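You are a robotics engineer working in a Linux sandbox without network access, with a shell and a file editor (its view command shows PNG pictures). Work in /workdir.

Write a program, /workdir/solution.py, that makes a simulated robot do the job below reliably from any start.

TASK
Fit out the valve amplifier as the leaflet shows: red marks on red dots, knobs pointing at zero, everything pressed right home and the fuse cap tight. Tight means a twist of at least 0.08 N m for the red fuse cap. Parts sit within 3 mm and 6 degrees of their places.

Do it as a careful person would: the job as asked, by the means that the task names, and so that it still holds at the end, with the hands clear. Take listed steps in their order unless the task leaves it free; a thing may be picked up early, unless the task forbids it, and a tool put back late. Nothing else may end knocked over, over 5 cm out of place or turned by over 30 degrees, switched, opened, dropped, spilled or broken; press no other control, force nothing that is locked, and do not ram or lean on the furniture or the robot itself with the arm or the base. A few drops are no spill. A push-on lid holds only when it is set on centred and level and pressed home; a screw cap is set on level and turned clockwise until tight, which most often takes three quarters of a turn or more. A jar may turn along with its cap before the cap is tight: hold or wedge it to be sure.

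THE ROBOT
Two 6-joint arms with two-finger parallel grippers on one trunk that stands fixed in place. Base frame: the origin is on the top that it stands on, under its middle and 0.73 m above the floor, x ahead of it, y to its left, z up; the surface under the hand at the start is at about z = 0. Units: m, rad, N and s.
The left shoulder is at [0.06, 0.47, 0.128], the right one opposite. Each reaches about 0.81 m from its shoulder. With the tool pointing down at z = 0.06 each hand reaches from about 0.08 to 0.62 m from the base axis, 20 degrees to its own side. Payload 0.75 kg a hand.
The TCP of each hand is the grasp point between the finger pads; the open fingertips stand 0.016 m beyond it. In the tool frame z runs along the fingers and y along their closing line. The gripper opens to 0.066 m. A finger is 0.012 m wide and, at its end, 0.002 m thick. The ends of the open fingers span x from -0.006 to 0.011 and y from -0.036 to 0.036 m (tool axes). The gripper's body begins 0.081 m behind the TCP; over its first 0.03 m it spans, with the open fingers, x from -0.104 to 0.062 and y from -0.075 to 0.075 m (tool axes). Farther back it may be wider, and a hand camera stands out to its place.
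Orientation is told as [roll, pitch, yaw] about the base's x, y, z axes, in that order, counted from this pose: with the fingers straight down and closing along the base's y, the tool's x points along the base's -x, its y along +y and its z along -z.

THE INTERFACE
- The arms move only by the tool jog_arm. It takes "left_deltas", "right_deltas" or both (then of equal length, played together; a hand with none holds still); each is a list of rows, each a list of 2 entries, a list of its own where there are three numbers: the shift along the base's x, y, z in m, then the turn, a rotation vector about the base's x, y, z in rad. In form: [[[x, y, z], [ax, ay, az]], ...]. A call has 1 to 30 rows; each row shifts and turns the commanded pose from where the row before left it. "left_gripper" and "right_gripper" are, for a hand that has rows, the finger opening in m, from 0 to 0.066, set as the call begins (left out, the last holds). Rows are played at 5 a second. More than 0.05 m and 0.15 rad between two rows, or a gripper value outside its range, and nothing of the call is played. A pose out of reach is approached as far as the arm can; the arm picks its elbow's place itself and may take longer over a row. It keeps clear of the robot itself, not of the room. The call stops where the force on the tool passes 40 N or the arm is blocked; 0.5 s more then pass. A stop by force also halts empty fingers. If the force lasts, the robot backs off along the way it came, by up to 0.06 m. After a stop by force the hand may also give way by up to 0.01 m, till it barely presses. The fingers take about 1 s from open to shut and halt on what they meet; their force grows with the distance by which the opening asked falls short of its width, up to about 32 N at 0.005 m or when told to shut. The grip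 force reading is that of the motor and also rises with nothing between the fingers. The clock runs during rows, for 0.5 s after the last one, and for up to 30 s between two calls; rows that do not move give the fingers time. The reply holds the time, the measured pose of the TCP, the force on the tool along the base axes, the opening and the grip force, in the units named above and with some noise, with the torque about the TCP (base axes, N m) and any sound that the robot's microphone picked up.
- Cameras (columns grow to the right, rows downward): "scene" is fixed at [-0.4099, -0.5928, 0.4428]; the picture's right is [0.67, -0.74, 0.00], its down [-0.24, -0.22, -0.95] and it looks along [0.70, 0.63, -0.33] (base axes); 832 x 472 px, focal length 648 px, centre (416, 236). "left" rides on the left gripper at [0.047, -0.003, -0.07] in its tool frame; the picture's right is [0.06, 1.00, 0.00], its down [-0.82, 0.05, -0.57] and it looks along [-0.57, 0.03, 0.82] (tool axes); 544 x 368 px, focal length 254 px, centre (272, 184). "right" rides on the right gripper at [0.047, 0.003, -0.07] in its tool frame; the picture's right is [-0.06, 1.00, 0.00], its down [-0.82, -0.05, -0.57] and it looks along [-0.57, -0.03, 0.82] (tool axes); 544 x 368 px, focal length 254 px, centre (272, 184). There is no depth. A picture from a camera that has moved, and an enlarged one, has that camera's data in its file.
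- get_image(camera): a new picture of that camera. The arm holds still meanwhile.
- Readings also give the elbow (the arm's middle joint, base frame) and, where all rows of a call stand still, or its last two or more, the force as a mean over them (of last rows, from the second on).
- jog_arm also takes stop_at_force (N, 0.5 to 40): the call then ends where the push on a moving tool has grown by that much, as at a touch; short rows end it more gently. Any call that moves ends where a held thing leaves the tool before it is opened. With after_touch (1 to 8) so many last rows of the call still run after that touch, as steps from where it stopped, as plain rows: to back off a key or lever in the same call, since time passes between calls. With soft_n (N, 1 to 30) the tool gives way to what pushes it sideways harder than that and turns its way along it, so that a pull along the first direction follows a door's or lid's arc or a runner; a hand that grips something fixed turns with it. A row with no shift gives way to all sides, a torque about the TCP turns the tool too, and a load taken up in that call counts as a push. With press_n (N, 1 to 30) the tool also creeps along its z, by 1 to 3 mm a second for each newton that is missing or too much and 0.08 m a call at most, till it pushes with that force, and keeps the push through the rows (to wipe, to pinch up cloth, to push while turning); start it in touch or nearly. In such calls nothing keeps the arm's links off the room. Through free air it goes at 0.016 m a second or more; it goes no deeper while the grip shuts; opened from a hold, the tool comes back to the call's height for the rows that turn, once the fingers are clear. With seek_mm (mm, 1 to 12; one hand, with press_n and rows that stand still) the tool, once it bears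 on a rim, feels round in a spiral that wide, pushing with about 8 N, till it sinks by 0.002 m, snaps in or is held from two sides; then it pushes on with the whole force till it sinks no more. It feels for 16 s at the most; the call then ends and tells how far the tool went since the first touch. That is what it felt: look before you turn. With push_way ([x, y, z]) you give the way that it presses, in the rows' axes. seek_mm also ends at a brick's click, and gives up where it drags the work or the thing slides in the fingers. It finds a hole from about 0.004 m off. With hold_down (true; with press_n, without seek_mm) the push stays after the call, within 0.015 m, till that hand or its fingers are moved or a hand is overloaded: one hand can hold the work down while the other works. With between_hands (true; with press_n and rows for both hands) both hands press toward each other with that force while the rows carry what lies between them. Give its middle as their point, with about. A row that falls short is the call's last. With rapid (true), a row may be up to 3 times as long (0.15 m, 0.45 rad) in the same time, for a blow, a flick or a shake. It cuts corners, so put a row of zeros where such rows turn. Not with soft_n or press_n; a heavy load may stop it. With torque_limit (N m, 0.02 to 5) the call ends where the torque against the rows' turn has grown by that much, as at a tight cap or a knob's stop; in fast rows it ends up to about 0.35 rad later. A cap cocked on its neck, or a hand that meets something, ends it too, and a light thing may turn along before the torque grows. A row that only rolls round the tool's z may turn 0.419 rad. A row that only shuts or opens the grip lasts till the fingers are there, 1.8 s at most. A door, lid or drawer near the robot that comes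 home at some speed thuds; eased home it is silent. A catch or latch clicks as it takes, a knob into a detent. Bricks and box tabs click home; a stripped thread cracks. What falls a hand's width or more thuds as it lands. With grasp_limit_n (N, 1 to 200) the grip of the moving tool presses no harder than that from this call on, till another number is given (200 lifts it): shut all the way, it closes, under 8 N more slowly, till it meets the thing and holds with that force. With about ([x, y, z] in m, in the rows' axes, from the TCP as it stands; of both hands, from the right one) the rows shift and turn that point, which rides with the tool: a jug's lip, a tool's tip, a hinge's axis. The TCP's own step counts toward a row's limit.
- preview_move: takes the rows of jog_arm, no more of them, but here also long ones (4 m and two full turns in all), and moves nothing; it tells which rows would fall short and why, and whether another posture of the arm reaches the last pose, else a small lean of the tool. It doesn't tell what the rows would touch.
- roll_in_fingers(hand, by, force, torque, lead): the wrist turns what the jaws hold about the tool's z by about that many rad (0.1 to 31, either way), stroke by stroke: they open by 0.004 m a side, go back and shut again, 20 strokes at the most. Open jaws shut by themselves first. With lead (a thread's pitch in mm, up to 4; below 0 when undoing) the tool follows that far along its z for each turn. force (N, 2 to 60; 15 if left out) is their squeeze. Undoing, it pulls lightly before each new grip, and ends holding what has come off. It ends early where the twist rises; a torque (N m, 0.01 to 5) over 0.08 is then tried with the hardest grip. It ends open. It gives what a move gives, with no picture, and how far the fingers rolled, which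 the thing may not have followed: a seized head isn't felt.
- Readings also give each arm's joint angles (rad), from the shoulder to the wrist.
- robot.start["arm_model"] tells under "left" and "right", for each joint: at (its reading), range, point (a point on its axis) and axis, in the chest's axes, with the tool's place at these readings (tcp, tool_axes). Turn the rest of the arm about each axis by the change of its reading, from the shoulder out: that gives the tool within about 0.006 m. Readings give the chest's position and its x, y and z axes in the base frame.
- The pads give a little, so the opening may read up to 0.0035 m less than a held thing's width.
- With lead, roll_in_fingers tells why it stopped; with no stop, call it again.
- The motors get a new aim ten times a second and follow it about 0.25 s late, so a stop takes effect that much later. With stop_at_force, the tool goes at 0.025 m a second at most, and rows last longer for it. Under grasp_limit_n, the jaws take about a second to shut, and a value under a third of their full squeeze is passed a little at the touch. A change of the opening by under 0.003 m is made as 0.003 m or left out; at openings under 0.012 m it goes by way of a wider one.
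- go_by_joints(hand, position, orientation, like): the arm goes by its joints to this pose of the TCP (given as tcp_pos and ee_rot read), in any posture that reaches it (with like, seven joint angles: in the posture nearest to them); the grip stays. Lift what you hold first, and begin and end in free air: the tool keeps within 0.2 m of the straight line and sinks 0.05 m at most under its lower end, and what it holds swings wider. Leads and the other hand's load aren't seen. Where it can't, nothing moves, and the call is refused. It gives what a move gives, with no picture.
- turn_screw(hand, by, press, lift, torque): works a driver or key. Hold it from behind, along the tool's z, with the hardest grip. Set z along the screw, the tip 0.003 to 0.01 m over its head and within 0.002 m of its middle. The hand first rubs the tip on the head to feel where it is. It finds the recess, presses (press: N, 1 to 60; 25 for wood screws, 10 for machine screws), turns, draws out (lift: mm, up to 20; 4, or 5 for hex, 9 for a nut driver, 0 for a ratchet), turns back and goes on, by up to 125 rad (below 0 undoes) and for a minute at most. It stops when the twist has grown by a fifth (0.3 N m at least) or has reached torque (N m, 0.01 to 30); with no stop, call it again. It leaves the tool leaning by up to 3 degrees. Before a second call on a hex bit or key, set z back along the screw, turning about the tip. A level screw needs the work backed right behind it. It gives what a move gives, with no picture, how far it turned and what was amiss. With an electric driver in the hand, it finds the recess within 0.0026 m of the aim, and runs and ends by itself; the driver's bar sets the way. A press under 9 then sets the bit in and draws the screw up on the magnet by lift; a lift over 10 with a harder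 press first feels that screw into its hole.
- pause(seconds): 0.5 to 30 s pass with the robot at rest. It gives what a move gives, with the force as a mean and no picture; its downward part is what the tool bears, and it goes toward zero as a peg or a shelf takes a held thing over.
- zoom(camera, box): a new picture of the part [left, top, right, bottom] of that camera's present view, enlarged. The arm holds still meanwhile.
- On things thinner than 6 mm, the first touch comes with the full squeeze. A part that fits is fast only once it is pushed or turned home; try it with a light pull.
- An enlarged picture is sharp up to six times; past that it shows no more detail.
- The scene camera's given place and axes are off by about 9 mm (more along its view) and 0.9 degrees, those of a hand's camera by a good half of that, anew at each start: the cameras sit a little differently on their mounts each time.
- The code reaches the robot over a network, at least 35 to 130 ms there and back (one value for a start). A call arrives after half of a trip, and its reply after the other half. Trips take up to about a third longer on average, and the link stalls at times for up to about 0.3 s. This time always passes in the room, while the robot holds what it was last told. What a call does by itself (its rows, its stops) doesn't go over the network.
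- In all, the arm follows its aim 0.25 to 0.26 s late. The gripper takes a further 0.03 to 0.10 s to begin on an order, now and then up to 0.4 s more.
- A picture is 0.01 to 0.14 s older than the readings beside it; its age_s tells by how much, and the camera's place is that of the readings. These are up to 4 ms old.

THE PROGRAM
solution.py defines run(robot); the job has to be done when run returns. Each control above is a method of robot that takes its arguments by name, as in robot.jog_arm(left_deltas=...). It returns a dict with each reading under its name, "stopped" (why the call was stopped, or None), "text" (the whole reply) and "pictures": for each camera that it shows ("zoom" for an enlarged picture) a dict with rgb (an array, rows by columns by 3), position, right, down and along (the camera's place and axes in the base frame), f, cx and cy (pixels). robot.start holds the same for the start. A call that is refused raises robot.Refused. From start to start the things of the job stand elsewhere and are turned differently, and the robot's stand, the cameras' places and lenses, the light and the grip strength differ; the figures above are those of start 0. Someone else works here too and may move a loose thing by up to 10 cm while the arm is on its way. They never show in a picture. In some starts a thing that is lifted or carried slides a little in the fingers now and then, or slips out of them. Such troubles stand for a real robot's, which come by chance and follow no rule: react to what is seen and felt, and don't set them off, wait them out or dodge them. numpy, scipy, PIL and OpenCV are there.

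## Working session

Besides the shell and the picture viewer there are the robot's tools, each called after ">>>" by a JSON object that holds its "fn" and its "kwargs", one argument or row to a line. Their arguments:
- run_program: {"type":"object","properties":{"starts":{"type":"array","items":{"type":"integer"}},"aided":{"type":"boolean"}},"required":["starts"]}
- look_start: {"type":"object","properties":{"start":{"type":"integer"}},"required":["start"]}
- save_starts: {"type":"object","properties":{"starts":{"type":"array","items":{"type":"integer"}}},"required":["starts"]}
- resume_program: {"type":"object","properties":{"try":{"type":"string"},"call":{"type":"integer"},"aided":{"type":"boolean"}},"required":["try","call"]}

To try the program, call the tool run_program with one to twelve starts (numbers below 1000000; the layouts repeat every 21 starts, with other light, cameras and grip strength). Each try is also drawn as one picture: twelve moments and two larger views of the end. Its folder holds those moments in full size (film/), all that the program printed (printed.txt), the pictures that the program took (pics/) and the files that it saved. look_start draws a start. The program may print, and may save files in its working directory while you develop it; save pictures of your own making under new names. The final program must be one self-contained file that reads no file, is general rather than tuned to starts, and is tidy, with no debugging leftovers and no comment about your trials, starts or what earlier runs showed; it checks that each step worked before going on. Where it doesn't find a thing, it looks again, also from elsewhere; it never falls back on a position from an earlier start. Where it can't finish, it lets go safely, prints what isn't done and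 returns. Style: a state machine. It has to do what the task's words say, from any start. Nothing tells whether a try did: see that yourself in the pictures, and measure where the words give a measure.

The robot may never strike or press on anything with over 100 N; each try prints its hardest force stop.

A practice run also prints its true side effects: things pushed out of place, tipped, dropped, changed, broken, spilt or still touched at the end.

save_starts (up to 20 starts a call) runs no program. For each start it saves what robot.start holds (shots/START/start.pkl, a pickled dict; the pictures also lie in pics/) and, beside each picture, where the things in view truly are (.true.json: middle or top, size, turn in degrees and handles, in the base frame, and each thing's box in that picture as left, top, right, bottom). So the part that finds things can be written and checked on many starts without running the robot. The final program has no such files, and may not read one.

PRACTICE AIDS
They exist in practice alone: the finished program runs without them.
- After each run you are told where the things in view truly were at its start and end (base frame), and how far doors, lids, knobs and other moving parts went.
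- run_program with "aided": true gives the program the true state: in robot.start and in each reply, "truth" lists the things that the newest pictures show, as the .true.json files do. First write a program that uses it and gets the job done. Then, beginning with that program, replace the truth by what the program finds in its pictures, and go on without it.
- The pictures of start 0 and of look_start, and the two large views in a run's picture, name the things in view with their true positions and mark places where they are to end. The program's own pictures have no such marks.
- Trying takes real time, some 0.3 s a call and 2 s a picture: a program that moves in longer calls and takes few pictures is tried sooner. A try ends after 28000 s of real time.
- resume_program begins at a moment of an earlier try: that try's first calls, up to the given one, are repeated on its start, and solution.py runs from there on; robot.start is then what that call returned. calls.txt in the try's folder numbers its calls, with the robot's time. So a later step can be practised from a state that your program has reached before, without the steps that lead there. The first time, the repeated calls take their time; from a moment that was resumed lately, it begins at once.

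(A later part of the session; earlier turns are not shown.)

```bash
cd /workdir && sed -n 1,150p src/52_chassis.py | cut -c1-170
```

```text
# ------------------------------------------------------------------------------------------------
# The chassis. Its frame lies on the table under its middle, x along it and y toward its back.
# ------------------------------------------------------------------------------------------------

PLATE = 0.048
SOCKET_TOP = PLATE + 3 * MM
VALVE_SOCKETS = MM * np.array([[-104, 26], [-56, 26], [-4, 26]])
CAPACITOR_SOCKET = MM * np.array([56, 38])
VALVE_PINS = MM * np.array([[0, 9.75], [-8, 0], [8, 0], [0, -6.5]])
CAPACITOR_PINS = MM * np.array([[-7, 4], [7, 4], [0, -8.5]])
PINS_MIDDLE = MM * np.array([0, 1, 0])
JACKS = MM * np.array([[-130, 54], [-130, -2], [24, 54], [24, -2]])
SHAFTS = MM * np.array([[-80, -46], [-10, -46]])
FUSE_HOLDER = MM * np.array([112, -42])
CHASSIS_SOLIDS = [box([-0.152, -0.077, 0], [0.152, 0.077, PLATE + MM]), box([0.08, 0.0, 0], [0.14, 0.07, 0.096])]
# How far the chassis may seem off the table, and tilted, before and after the arms are calibrated.
UNCALIBRATED, CALIBRATED = (0.03, 0.08), (1.5 * MM, 0.005)

# Round marks on the plate: radius, half width of the patch in quarter radii, weights of R, G and B.
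SPOT_KINDS = {"hole": (1.9 * MM, 7, (-1, 0, 0)), "red": (2.6 * MM, 6, (1, -1, 0)),
              "jack": (2.2 * MM, 5, (-1, 0, 0)), "dot": (0.9 * MM, 8, (1, 0, 0)),
              "socket": (17 * MM, 6, (1, 0, 0))}
SPOTS = ([("hole", (*(socket + pin), SOCKET_TOP)) for socket in VALVE_SOCKETS for pin in VALVE_PINS]
         + [("hole", (*(CAPACITOR_SOCKET + pin), SOCKET_TOP)) for pin in CAPACITOR_PINS]
         + [("red", (x, y - 20 * MM, PLATE)) for x, y in (*VALVE_SOCKETS, CAPACITOR_SOCKET)]
         + [("jack", (x, y, PLATE + MM)) for x, y in JACKS]
         + [("dot", (x + 21 * MM * np.cos(angle), y + 21 * MM * np.sin(angle), PLATE))
            for x, y in SHAFTS for angle in DEG * (240 - 30 * np.arange(10))])
SPOT_PLACES = np.array([point for _, point in SPOTS])


def find_spot(view, channel, camera, kind, point, reach):
    """The pixel of a round mark within reach of the point, or None."""
    radius, half, _ = SPOT_KINDS[kind]
    step = radius / 4
    count = int(reach / step) + half + 1
    steps = np.arange(-count, count + 1) * step
    pixels = view.project(plane(steps, steps, 0.0) + point, camera)
    if not view.shows(pixels[count, count]):
        return None
    patch = sample(channel, pixels)
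    rows, columns = np.mgrid[-half:half + 1, -half:half + 1]
    disc = cv2.GaussianBlur(np.clip(4.5 - np.hypot(rows, columns), 0, 1).astype(np.float32), (0, 0), 1.0)
    likeness = cv2.matchTemplate(patch, disc, cv2.TM_CCOEFF_NORMED)
    contrast = cv2.matchTemplate(patch, disc, cv2.TM_CCOEFF) / (disc.var() * disc.size)
    inner = np.where(contrast > 12, likeness, 0)[1:-1, 1:-1]
    row, column = np.add(np.unravel_index(inner.argmax(), inner.shape), 1)
    if inner.max() < 0.72:
        return None
    offset = np.array([column + peak_offset(*likeness[row, column - 1:column + 2]),
                       row + peak_offset(*likeness[row - 1:row + 2, column])]) + half - count
    return view.project(point + np.append(offset * step, 0), camera)


def fit_chassis(view, chassis, points, pixels, noise, doubt):
    """Fits the chassis to the pixels; doubt is how far it may seem off the table or tilted."""
    seen_from = inverse(chassis) @ view.pose
    centre = shift(points.mean(0))

    def correction(x):
        return centre @ motion(x) @ inverse(centre)

    def misses(x):
        errors = (view.project(moved(correction(x), points), seen_from) - pixels) / noise
        errors /= (1 + (errors ** 2).sum(1, keepdims=True) / 4) ** 0.35
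        pose = chassis @ correction(x)
        return np.concatenate([errors.ravel(), [place(pose, place(centre))[2] - centre[2, 3]] / doubt[:1],
                               pose[:2, 2] / doubt[1]])

    chassis = chassis @ correction(least_squares(misses, np.zeros(6), x_scale=0.01, method="lm").x)
    return chassis, length(view.project(moved(chassis, points)) - pixels)


def track_chassis(view, chassis, doubt, reaches=(4 * MM, 2 * MM, 1 * MM)):
    """The chassis pose near the given one that the marks show, and which marks were seen."""
    channels = {kind: view.rgb @ np.float32(weights) for kind, (_, _, weights) in SPOT_KINDS.items()}
    pixel_size = length(place(view.pose) - place(chassis, UP * PLATE)) / view.focal
    noise = max(0.3, 0.15 * MM / pixel_size)
    for reach in reaches:
        camera = inverse(chassis) @ view.pose
        found = [(index, find_spot(view, channels[kind], camera, kind, SPOT_PLACES[index], reach))
                 for index, (kind, _) in enumerate(SPOTS)]
        found = [(index, pixel) for index, pixel in found if pixel is not None]
        if len(found) < 4:
            return chassis, np.array([], int)
        indices, pixels = map(np.array, zip(*found))
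        chassis, errors = fit_chassis(view, chassis, SPOT_PLACES[indices], pixels,
                                      max(noise, reach / pixel_size / 5), np.array(doubt))
    return chassis, indices[errors < 3 * noise]


def chassis_pattern(cell):
    """How green, and how white, the chassis looks from above."""
    points = plane(np.arange(-0.165, 0.165, cell), np.arange(-0.09, 0.09, cell), 0.0)[..., :2]

    def patch(middle, half):
        return (np.abs(points - middle) < half).all(-1)

    white = np.any([patch(socket, 17 * MM) for socket in (*VALVE_SOCKETS, CAPACITOR_SOCKET)], 0)
    green = patch([0, 0], [0.14, 0.075]) & ~white & ~patch([0.11, 0.035], [0.028, 0.035])
    return np.float32(np.stack([green, white], -1)), points[0, 0]


def guess_chassis(view, scales):
    """Rough chassis poses, the likeliest first."""
    cell = 4 * MM
    pattern, corner = chassis_pattern(cell)
    smooth = cv2.GaussianBlur(view.rgb, (0, 0), max(0.5, view.focal * cell / view.pose[2, 3] / 2))
    red, green, blue = np.moveaxis(smooth + 8, -1, 0)
    greenness = np.clip((np.minimum(green, blue) / red - 1.1) / 0.25, 0, 1)
    whiteness = np.clip(smooth.min(-1) / np.median(smooth[view.free > 0]) - 1.2, 0, 0.8)
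    looks = np.float32(np.stack([greenness, whiteness], -1) * view.free[..., None])
    cells = np.arange(-100, 100)
    guesses = []
    for yaw, scale in itertools.product(circle(90), scales):
        frame = on_table(0.36, 0, yaw, PLATE)
        points = moved(frame, plane(cells * cell * scale, cells * cell * scale, 0.0))
        _, score, _, at = cv2.minMaxLoc(cv2.matchTemplate(sample(looks, view.project(points)), pattern,
                                                          cv2.TM_CCOEFF_NORMED))
        guesses.append((score, yaw, scale, place(frame, [*(((cells[0] + np.array(at)) * cell - corner) * scale), 0])))
    chosen = []
    for score, yaw, scale, middle in sorted(guesses, key=lambda guess: -guess[0])[:40]:
        if all(abs(wrapped(yaw - heading(other))) > 7 * DEG for other in chosen):
            middle = place(view.pose) + (middle - place(view.pose)) / scale
            chosen.append(shift(middle - UP * PLATE) @ turn("z", yaw))
    return chosen[:3] + [chosen[0] @ turn("z", np.pi)]


def onto_sockets(view, chassis, doubt):
    """Draws a rough pose onto the white sockets, as far as they are still bare."""
    red = cv2.GaussianBlur(view.rgb[..., 0], (0, 0), 3 * MM * view.focal / length(place(view.pose) - place(chassis)))
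    points = np.array([[x, y, SOCKET_TOP] for x, y in (*VALVE_SOCKETS, CAPACITOR_SOCKET)])
    found = [(point, find_spot(view, red, inverse(chassis) @ view.pose, "socket", point, 14 * MM)) for point in points]
    found = [(point, pixel) for point, pixel in found if pixel is not None]
    if len(found) < 3:
        return chassis
    return fit_chassis(view, chassis, *map(np.array, zip(*found)), 1.5, np.array(doubt))[0]


def search_chassis(view, doubt, expected=None):
    """The chassis where it is expected or anywhere in the picture: its pose and the marks that were seen."""
    reaches = 5 * MM, 5 * MM, 3 * MM, 2 * MM, MM
    best = (None, []) if expected is None else track_chassis(view, expected, doubt, reaches)
    if len(best[1]) < 24:
        for guess in guess_chassis(view, (1.0,) if doubt is CALIBRATED else (0.92, 1.0, 1.08)):
            found = track_chassis(view, onto_sockets(view, guess, doubt), doubt, reaches)
            best = max(best, found, key=lambda entry: len(entry[1]))
            if len(best[1]) >= 24:
                break
    return best
```

```bash
cd /workdir && wc -l src/*.py
```

```text
    39 src/00_head.py
     2 src/01_trace.py
   117 src/10_geometry.py
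    59 src/20_kinematics.py
   299 src/30_arm.py
   170 src/40_space.py
    97 src/50_view.py
   150 src/52_chassis.py
   104 src/54_shapes.py
   145 src/56_fitting.py
   216 src/58_things.py
    60 src/60_looking.py
    96 src/62_examining.py
   132 src/64_finding.py
   191 src/70_cell.py
   167 src/74_planning.py
   175 src/80_handling.py
   254 src/84_inserting.py
    99 src/86_screwing.py
   249 src/90_job.py
  2821 total
```

```bash
cd /workdir && cat src/90_job.py src/84_inserting.py
```

```text
# ------------------------------------------------------------------------------------------------
# The job as a state machine. Each state does one thing, checks it, and names the next state.
# ------------------------------------------------------------------------------------------------

SETBACKS_PER_STEP = 14
SEATED = 1.5 * MM
# A picture that makes no sense can also fail in the arithmetic.
FAULTS = Setback, ValueError, IndexError, cv2.error


class State(Enum):
    CALIBRATE = auto()
    FIND_CHASSIS = auto()
    SURVEY = auto()
    CHOOSE = auto()
    LOCATE = auto()
    TAKE = auto()
    CARRY = auto()
    SET_DOWN = auto()
    ALIGN = auto()
    PRESS = auto()
    RELEASE = auto()
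    SEAT = auto()
    SCREW = auto()
    CHECK = auto()
    PRESS_HOME = auto()
    RECOVER = auto()
    FINISH = auto()
    END = auto()


class Job:
    """Setbacks and set-downs are counted for each step, fumbles since a part was last taken or chosen."""

    def __init__(self, robot):
        self.cell = Cell(robot)
        self.steps = list(STEPS)
        self.state = State.CALIBRATE
        self.calibrated = self.surveyed = False
        self.setbacks = self.set_downs = self.fumbles = 0
        self.thing = self.plan = self.insertion = self.error = None

    def run(self):
        while self.state is not State.END:
            trace("state", job=self)
            try:
                self.state = getattr(self, self.state.name.lower())()
            except FAULTS as setback:
                self.note(setback)
                self.state = State.CHOOSE if isinstance(setback, Slid) else State.RECOVER
                if self.setbacks > SETBACKS_PER_STEP:
                    self.state = State.FINISH

    def note(self, setback):
        print(f"{self.state.name}: {setback}")
        trace("setback", setback=setback, job=self)
        self.setbacks += 1
        self.fumbles += not isinstance(setback, Slid)
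        self.cell.unrest = min(0.4 * self.setbacks, 1.6)
        self.surveyed &= not isinstance(setback, Missing)

    # Getting to know the cell

    def calibrate(self):
        self.cell.calibrate()
        self.calibrated = True
        return State.SURVEY

    def find_chassis(self):
        cell = self.cell
        arm = cell.other(cell.holder) if cell.holder else cell.nearest(place(cell.chassis))
        cell.park(cell.other(arm))
        cell.find_chassis(arm, CALIBRATED)
        return State.CHOOSE

    def survey(self):
        self.cell.survey()
        kinds = [thing.kind for thing in self.cell.things]
        wanted = [step.kind for step in STEPS] + [VALVE_BLOCK, FUSE_BLOCK, LEAFLET]
        lacking = [kind for kind in wanted if kinds.count(kind) < wanted.count(kind)]
        if lacking and self.setbacks < 2:
            raise Missing(lacking[0])
        self.surveyed, self.fumbles = True, 0
        return State.CHOOSE

    # Getting a part to its place

    def choose(self):
        cell = self.cell
        if not self.steps:
            return State.FINISH
        if cell.holder:
            self.plan = Plan(cell, self.thing, self.steps[0])
            return State.CARRY if self.surveyed and self.fumbles < 3 else State.SET_DOWN
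        if self.insertion and self.thing.home is not None:
            self.insertion.chassis = cell.chassis
            self.insertion.watch()
            return State.CHECK
        if self.fumbles >= 3 and self.thing in cell.loose(self.steps[0].kind):
            raise cell.refute(self.thing)
        if not self.surveyed:
            return State.SURVEY
        things = cell.loose(self.steps[0].kind)
        if not things:
            raise Missing(self.steps[0].kind)
        self.thing = things[cell.varied(np.array([0.2 * lean(thing.pose) for thing in things])).argmin()]
        return State.LOCATE

    def locate(self):
        cell, thing = self.cell, self.thing
        blocks = cell.loose(VALVE_BLOCK) if thing.kind in PLUG_INS and not upright(thing.pose) else []
        for target in [*blocks, thing]:
            view = locate(cell, target)
        if thing.kind is not self.steps[0].kind:
            return State.CHOOSE
        if thing.kind.shape.marks:
            find_mark(cell, thing, view)
        if upright(thing.pose) and not thing.turn_known:
            raise Setback(f"the mark of the {thing.kind.name} does not show")
        return State.TAKE

    def take(self):
        self.plan = Plan(self.cell, self.thing, self.steps[0])
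        arm, grip = self.plan.choose_grip()
        take(self.cell, arm, self.thing, grip)
        self.fumbles = 0
        return State.CARRY

    def carry(self):
        home = self.plan.choose_home(self.cell.holder)
        if home is None:
            return State.SET_DOWN
        self.insertion = Insertion(self.cell, self.cell.holder, home)
        self.insertion.arrive()
        return State.ALIGN

    def set_down(self):
        arm, self.fumbles = self.cell.holder, 0
        rest = self.plan.choose_rest(arm, in_the_open=not self.surveyed)
        if rest is None:
            raise Setback(f"there is no place for the {self.thing.kind.name} as it is held")
        set_down(self.cell, arm, rest)
        self.set_downs += 1
        if self.set_downs > 4:
            raise Setback(f"the {self.thing.kind.name} has been set down again and again")
        return State.CHOOSE

    # Fitting it

    def align(self):
        self.insertion.align()
        return State.PRESS

    def press(self):
        if self.insertion.press() or not self.insertion.draw_out():
            return State.RELEASE
        self.insertion.try_anew()
        return State.ALIGN

    def release(self):
        self.thing.home = self.insertion.home
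        let_go(self.cell, self.insertion.arm)
        self.cell.set_chassis(self.cell.chassis)
        return State.CHECK

    def seat(self):
        self.insertion.seatings += 1
        seat_cap(self.cell, self.thing, self.error[2, 3])
        self.insertion.watch()
        return State.CHECK

    def screw(self):
        screw_tight(self.cell, self.thing, max(self.error[2, 3], 0), self.insertion.easy_twists)
        self.insertion.presses += 1
        self.insertion.watch()
        return State.CHECK

    def check(self):
        insertion, kind = self.insertion, self.thing.kind
        self.error = error = insertion.inspect()
        insertion.looks += 1
        if error is None and not insertion.snapped:
            if insertion.looks >= 3:
                self.insertion = None
                raise self.cell.refute(self.thing)
            raise Setback(f"the {kind.name} does not show in its place")
        if kind is CAP and error[2, 3] > CAP_ON_RIM and insertion.seatings <= self.setbacks:
            return State.SEAT
        if kind is CAP and not insertion.presses:
            return State.SCREW
        seated = error is None or error[2, 3] < SEATED
        if insertion.presses < 2 and not (seated and (insertion.snapped or insertion.presses or kind is FUSE)):
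            return State.SCREW if kind is CAP else State.PRESS_HOME
        if not seated and error[2, 3] > 2 * SEATED:
            print(f"Not done: the {kind.name} stands {error[2, 3] / MM:.0f} mm proud.")
        trace("done", job=self)
        self.steps.pop(0)
        self.thing = self.insertion = None
        self.setbacks = self.set_downs = self.fumbles = self.cell.unrest = 0
        return State.CHOOSE

    def press_home(self):
        self.insertion.press_home(max(self.error[2, 3], 0))
        self.insertion.watch()
        return State.CHECK

    # Setbacks, and the end

    def recover(self):
        """Frees both hands from what they touch, and forgets a part that has slipped out."""
        cell = self.cell
        for arm in cell.arms:
            if arm.has_lost_hold():
                cell.things.remove(arm.held)
                arm.held, self.surveyed = None, False
        if self.insertion and self.insertion.at_its_place and not self.insertion.draw_out():
            return State.RELEASE
        for arm in cell.arms:
            if cell.room(arm) < 0.015:
                if not arm.held and arm.gap < MM:
                    arm.set_gap(arm.opening + 0.012)
                arm.back_off(UP if arm.held else -arm.tool[:3, 2])
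        return State.FIND_CHASSIS if self.calibrated else State.CALIBRATE

    def finish(self):
        cell = self.cell
        for action in [self.free_hands, self.put_away, *(partial(cell.park, arm) for arm in cell.arms)]:
            for _ in range(3):
                try:
                    action()
                    break
                except FAULTS as setback:
                    self.note(setback)
        print("Not done: " + ", ".join(step.kind.name for step in self.steps) if self.steps else "All parts are fitted.")
        return State.END

    def free_hands(self):
        if self.recover() is State.RELEASE:
            self.release()

    def put_away(self):
        """Sets a part that is still held down wherever it can rest."""
        arm = self.cell.holder
        if arm:
            set_down(self.cell, arm, self.plan.last_rest(arm))


def run(robot):
    Job(robot).run()
# ------------------------------------------------------------------------------------------------
# Fitting a part to the chassis. One hand holds it, and both cameras see it with the chassis.
# ------------------------------------------------------------------------------------------------

HOVER = 4 * MM
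RIM_FORCE, LIGHT_PULL = 12.0, 10.0
# Where to aim each time that a part has stopped on the rim: a valve is turned, the rest step aside.
TWISTS = turn("z", DEG * np.array([0, 0, 3, -3, 6, -6]))
SIDESTEPS = shift(1.4 * MM * np.array([[0, 0, 0], [0, 0, 0], [1, 0, 0], [-1, 0, 0], [0, 1, 0], [0, -1, 0]]))


class Insertion:
    """The chassis pose here is the one that suits the holding arm, with what is left of its errors.

    The bias takes what the watching camera sees to what the holding hand's would; it is None till it is known.
    """

    def __init__(self, cell, arm, home):
        self.cell, self.arm, self.home = cell, arm, home
        self.watcher, self.thing, self.kind = cell.other(arm), arm.held, arm.held.kind
        self.chassis, self.bias = cell.chassis, None
        self.nudges = TWISTS if self.kind in PLUG_INS else SIDESTEPS
        self.snaps = cell.link.snaps
        self.tries = self.looks = self.seatings = self.presses = 0
        self.easy_twists = []

    @property
    def snapped(self):
        return self.cell.link.snaps > self.snaps

    @property
    def down(self):
        return -self.chassis[:3, 2]

    @property
    def floor(self):
        """The height below which the part is hidden in the chassis."""
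        return place(self.chassis @ self.home)[2] + (self.kind.depth if self.kind is FUSE else -MM)

    @property
    def feet(self):
        """The part's lowest points in the tool's frame."""
        return moved(inverse(self.arm.grip.pose), self.kind.tips)

    @property
    def reckoned(self):
        """The held part's pose in the frame of its home, by the arm's readings."""
        return inverse(self.chassis @ self.home) @ self.arm.carried().pose

    @property
    def height(self):
        return self.reckoned[2, 3]

    @property
    def at_its_place(self):
        """Whether the part is still held, and so low over its place that it may have caught there."""
        return (self.arm.held is self.thing and self.height < self.kind.depth + HOVER
                and length(place(self.reckoned)[:2]) < 0.015)

    def tool_at(self, height):
        return self.chassis @ shift(UP * height) @ self.home @ self.nudges[self.tries] @ self.arm.grip.pose

    def miss(self, pose):
        """How far aside the tips are, for a pose in the frame of the home."""
        return length((moved(pose, self.kind.tips) - self.kind.tips)[:, :2]).max()

    # Looking

    def watch(self):
        """Brings the other camera to where it sees the part's place, clear of the holding hand's way."""
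        cell, arm = self.cell, self.arm
        tools = np.array([self.tool_at(self.kind.depth), self.tool_at(0), self.tool_at(0) @ shift(-UP * STAND_OFF)])
        stops = [arm_solids(arm, joints) for joints in (*arm.reach(tools), arm.joints)]
        home = self.chassis @ self.home
        points = moved(home, self.kind.balls[:, :3] * [1, 1, 0] + UP * (self.kind.depth + HOVER))
        points = np.unique(points.round(3), axis=0)
        joints, far, tilt, azimuth = vantages(self.watcher, place(home, UP * 0.02), [0.2, 0.25, 0.31, 0.38, 0.45],
                                              DEG * np.array([35, 45, 55, 65]), circle(24), circle(8))
        part = cell.sees(self.watcher, joints, points, self.thing, stops[0]).mean(1)
        marks = cell.sees(self.watcher, joints, moved(self.chassis, SPOT_PLACES[::2] + UP * 2 * MM), more=stops[0]).mean(1)
        front = np.cos(azimuth - heading(home) - np.pi / 2) * (self.kind in PLUG_INS)
        own_sight = unit(place(home) - place(tools[0], CAMERA_ON_TOOL))
        alike = np.maximum(pointing(azimuth, tilt, 0)[:, :3, 2] @ own_sight - 0.65, 0)
        costs = 3 * far + 1.5 * np.abs(tilt - 55 * DEG) + 5 * alike - 3 * part - 1.5 * marks - 0.3 * front
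        cell.go_to_best(self.watcher, joints, costs + 0.05 * travel(self.watcher.joints, joints), sum(stops, []))
        self.bias = None

    def registered_view(self, arm):
        """A view of the part and its place, and the chassis as that camera sees it, or None."""
        near = SPOT_PLACES[np.argsort(length(SPOT_PLACES - place(self.home)))[:26]]
        points = np.vstack([moved(self.chassis, [*near, place(self.home)]), moved(self.thing.pose, self.kind.balls[:, :3])])
        view = arm.look(points, 0.008)
        if arm is self.watcher:
            fingers = finger_corners(self.arm.tool, self.arm.opening)
            ranges = [length(corners[:4].mean(0) - place(view.pose)) for corners in fingers]
            view.blot([corners for corners, far in zip(fingers, ranges) if far < min(ranges) + 0.7 * self.arm.opening])
        bare = view.without([body for thing in {self.thing, *self.cell.fitted} for body in thing.bodies])
        chassis, seen = track_chassis(bare, self.chassis if arm is self.arm else self.cell.chassis, CALIBRATED)
        trace("marks", count=len(seen), arm=arm)
        marked = len(seen) >= 7
        if self.kind in (FUSE, CAP):
            holder = (chassis if marked else self.chassis) @ shift([*FUSE_HOLDER, PLATE])
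            fit = find_holder(bare, holder, 3 * MM if marked else 8 * MM)
            trace("holder", view=bare, fit=fit, thing=Thing(Kind("holder", HOLDER_SHAPE, [], [], ()), holder))
            if fit.score >= (FAIR_FIT if marked else PLAIN_FIT):
                return view, fit.pose @ shift([*-FUSE_HOLDER, -PLATE])
        return view, chassis if marked else None

    def look(self):
        """Finds the chassis anew. Returns the views that can be used, and whether the holding hand's shows it."""
        (own, own_chassis), (side, side_chassis) = map(self.registered_view, (self.arm, self.watcher))
        if own_chassis is None and side_chassis is None:
            raise Setback("the chassis is not where it was")
        if own_chassis is None:
            self.chassis = side_chassis if self.bias is None else self.bias @ side_chassis
        else:
            self.chassis = own_chassis
        self.cell.set_chassis(self.chassis)
        if side_chassis is None:
            return [own], True
        bias = self.chassis @ inverse(side_chassis)
        if own_chassis is not None:
            self.bias = bias
        return [own, side.taken_from(bias @ side.pose)], own_chassis is not None

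    def link_by_part(self, view, pose, starts):
        """Finds the bias from the part itself: one camera sees it in the hand, the other over the chassis."""
        doubt = [3 * MM, 3 * MM, 1.5 * MM, 0.006, 0.006, 0.01]
        fit = best_fit(fit_outlines([view], self.kind.shape.pieces, pose, pose, doubt, WIDE_REACHES, self.floor, pose @ start)
                       for start in starts)
        trace("beside", view=view, thing=self.thing, fit=fit)
        if fit.score >= (0.8 * GOOD_FIT if self.bias is None else FAIR_FIT):
            change = pose @ inverse(fit.pose)
            self.chassis, self.bias = change @ self.chassis, change if self.bias is None else change @ self.bias
        elif self.bias is None:
            raise Setback(f"no camera sees both the {self.kind.name} and the chassis")

    def measure(self, widely=False):
        """Finds the held part and the chassis anew; returns the part's pose in the frame of its home."""
        if self.arm.has_lost_hold():
            raise Setback(f"the {self.kind.name} slipped out of the fingers")
        self.arm.carried()
        views, linked = self.look()
        starts = likely_errors(self.kind)[:None if widely else 1]
        fit = fit_held(views if linked else views[:1], self.thing, self.arm.grip, WIDE_REACHES[not widely:],
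                       floor=self.floor, starts=starts)
        if not linked:
            self.link_by_part(views[1], fit.pose, starts)
        trace("measure", views=views, thing=self.thing, fit=fit, error=inverse(self.chassis @ self.home) @ fit.pose, arm=self.arm, chassis=self.chassis, linked=linked)
        if fit.score < 0.8 * GOOD_FIT:
            raise Setback(f"the {self.kind.name} does not show where the fingers should hold it")
        self.arm.grip.pose = inverse(fit.pose) @ self.arm.tool
        return self.reckoned

    def inspect(self):
        """The pose of the released part in the frame of its home, or None if it does not show there."""
        views, linked = self.look()
        home = self.chassis @ self.home
        views = views if linked else views[1:]
        aside = 1.5 * MM if len(views) > 1 else 0.4 * MM
        doubt = [aside, aside, 5 * MM, 0.02, 0.02, 0.1 if self.kind.shape.marks else 0.005]
        fit = best_fit(fit_outlines(views, self.kind.shape.pieces, home, home, doubt, (3 * MM, 1.5 * MM, MM), self.floor,
                                    shift(UP * height) @ home) for height in np.arange(0, self.kind.depth, 4 * MM))
        trace("inspect", views=views, thing=self.thing, fit=fit, error=inverse(home) @ fit.pose, chassis=self.chassis, linked=linked)
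        return inverse(home) @ fit.pose if fit.score >= 0.8 * GOOD_FIT else None

    # Moving

    def arrive(self):
        """Brings the part high over its place, then down to where it is seen well."""
        cell, arm = self.cell, self.arm
        cell.park(self.watcher)
        low = self.kind.depth + self.kind.headroom
        hovers = np.array([self.tool_at(height) for height in np.linspace(low, max(low, 0.11), 9)])
        joints = arm.solve(hovers, 0.02)
        steady = np.cumprod(np.abs(np.diff(joints, axis=0)).max(1) < 0.25).sum()
        cell.go(arm, arm.reach(hovers[steady]))
        check_hold(arm)
        self.watch()
        self.look()
        arm.line(self.tool_at(low), 0.2)
        self.measure(widely=True)
        arm.line(self.tool_at(low - 5 * MM), 0.15)

    def align(self):
        """Brings the part's tips just over its place."""
        height = self.kind.depth + HOVER
        for attempt in range(4):
            self.arm.line(self.tool_at(height), 0.12)
            self.arm.settle(self.tool_at(height), self.down, self.feet)
            error = inverse(self.nudges[self.tries]) @ self.measure(widely=attempt == 0)
            if self.miss(error) < MM and lean(error) < 1.5 * DEG and abs(heading(error)) < 1.5 * DEG:
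                return
        if self.miss(error) > 2.2 * MM or lean(error) > 4 * DEG:
            raise Setback(f"the {self.kind.name} does not come to rest over its place")

    def push(self):
        """Pushes the part down, gently as long as it may be on the rim; returns whether it is past the rim."""
        def past_rim(left):
            return left + self.kind.stop < self.kind.depth - 2 * MM

        return past_rim(self.arm.push(self.down, self.height - self.kind.stop, self.feet.mean(0),
                                      lambda left: min(self.kind.push, np.inf if past_rim(left) else RIM_FORCE)))

    def press(self):
        """Pushes the part in, feeling for the way if it stops on the rim; returns whether it went in."""
        if not self.push() and not self.snapped and self.kind is not FUSE:
            self.arm.seek(self.down, 3)
            if not self.snapped:
                self.push()
        deep = self.kind.depth + 2 * MM if self.kind is CAP else 0.75 * self.kind.depth
        if self.snapped or self.height > deep:
            return self.snapped
        if self.kind in (FUSE, CAP):
            # The fingers hide what the holder does not, so the look can only tell that the chassis has stayed.
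            self.look()
        else:
            self.measure(widely=True)
        return self.height < deep and self.miss(self.reckoned) < 3.5 * MM and lean(self.reckoned) < 10 * DEG

    def draw_out(self):
        """Draws the part up with a light pull; returns False if it holds fast."""
        way_out = max(self.kind.depth - self.height, 0) + HOVER
        if self.arm.push(-self.down, way_out, self.feet.mean(0), lambda _: LIGHT_PULL) > HOVER / 2:
            return False
        self.arm.back_off(-self.down, 2 * HOVER)
        return True

    def try_anew(self):
        self.tries = (self.tries + 1) % len(self.nudges)
        if self.tries == 0:
            raise Setback(f"the {self.kind.name} does not go into its place")
        check_hold(self.arm)
        self.measure(widely=True)

    def press_home(self, height):
        """Presses with the fingertips on the top of the released part, which stands that high."""
        cell, home, presses = self.cell, self.chassis @ self.home, presses_for(self.kind)
        costs = np.array([hold_costs(cell, arm, self.thing, home[None], presses, 0.02, 35 * DEG)[0] + (arm is self.watcher)
                          + 0.3 * travel(arm.joints, np.nan_to_num(arm.solve(home @ [press.pose for press in presses])))
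                          for arm in cell.arms])
        if not np.isfinite(costs.min()):
            raise Setback(f"no hand can press on the {self.kind.name}")
        which, index = np.unravel_index(cell.varied(costs).argmin(), costs.shape)
        arm, press = cell.arms[which], presses[index]
        cell.park(cell.other(arm))
        cell.go(arm, arm.reach(shift(UP * (height + 0.02)) @ home @ press.pose), press.gap)
        above = shift(UP * (height + HOVER)) @ home @ press.pose
        arm.line(above, 0.12)
        arm.settle(above, self.down, FINGERTIP)
        arm.push(self.down, height + HOVER + 5 * MM, FINGERTIP.mean(0), lambda _: MOST_FORCE)
        arm.back_off(UP)
        arm.set_gap(WIDE_OPEN)
        self.presses += 1
```

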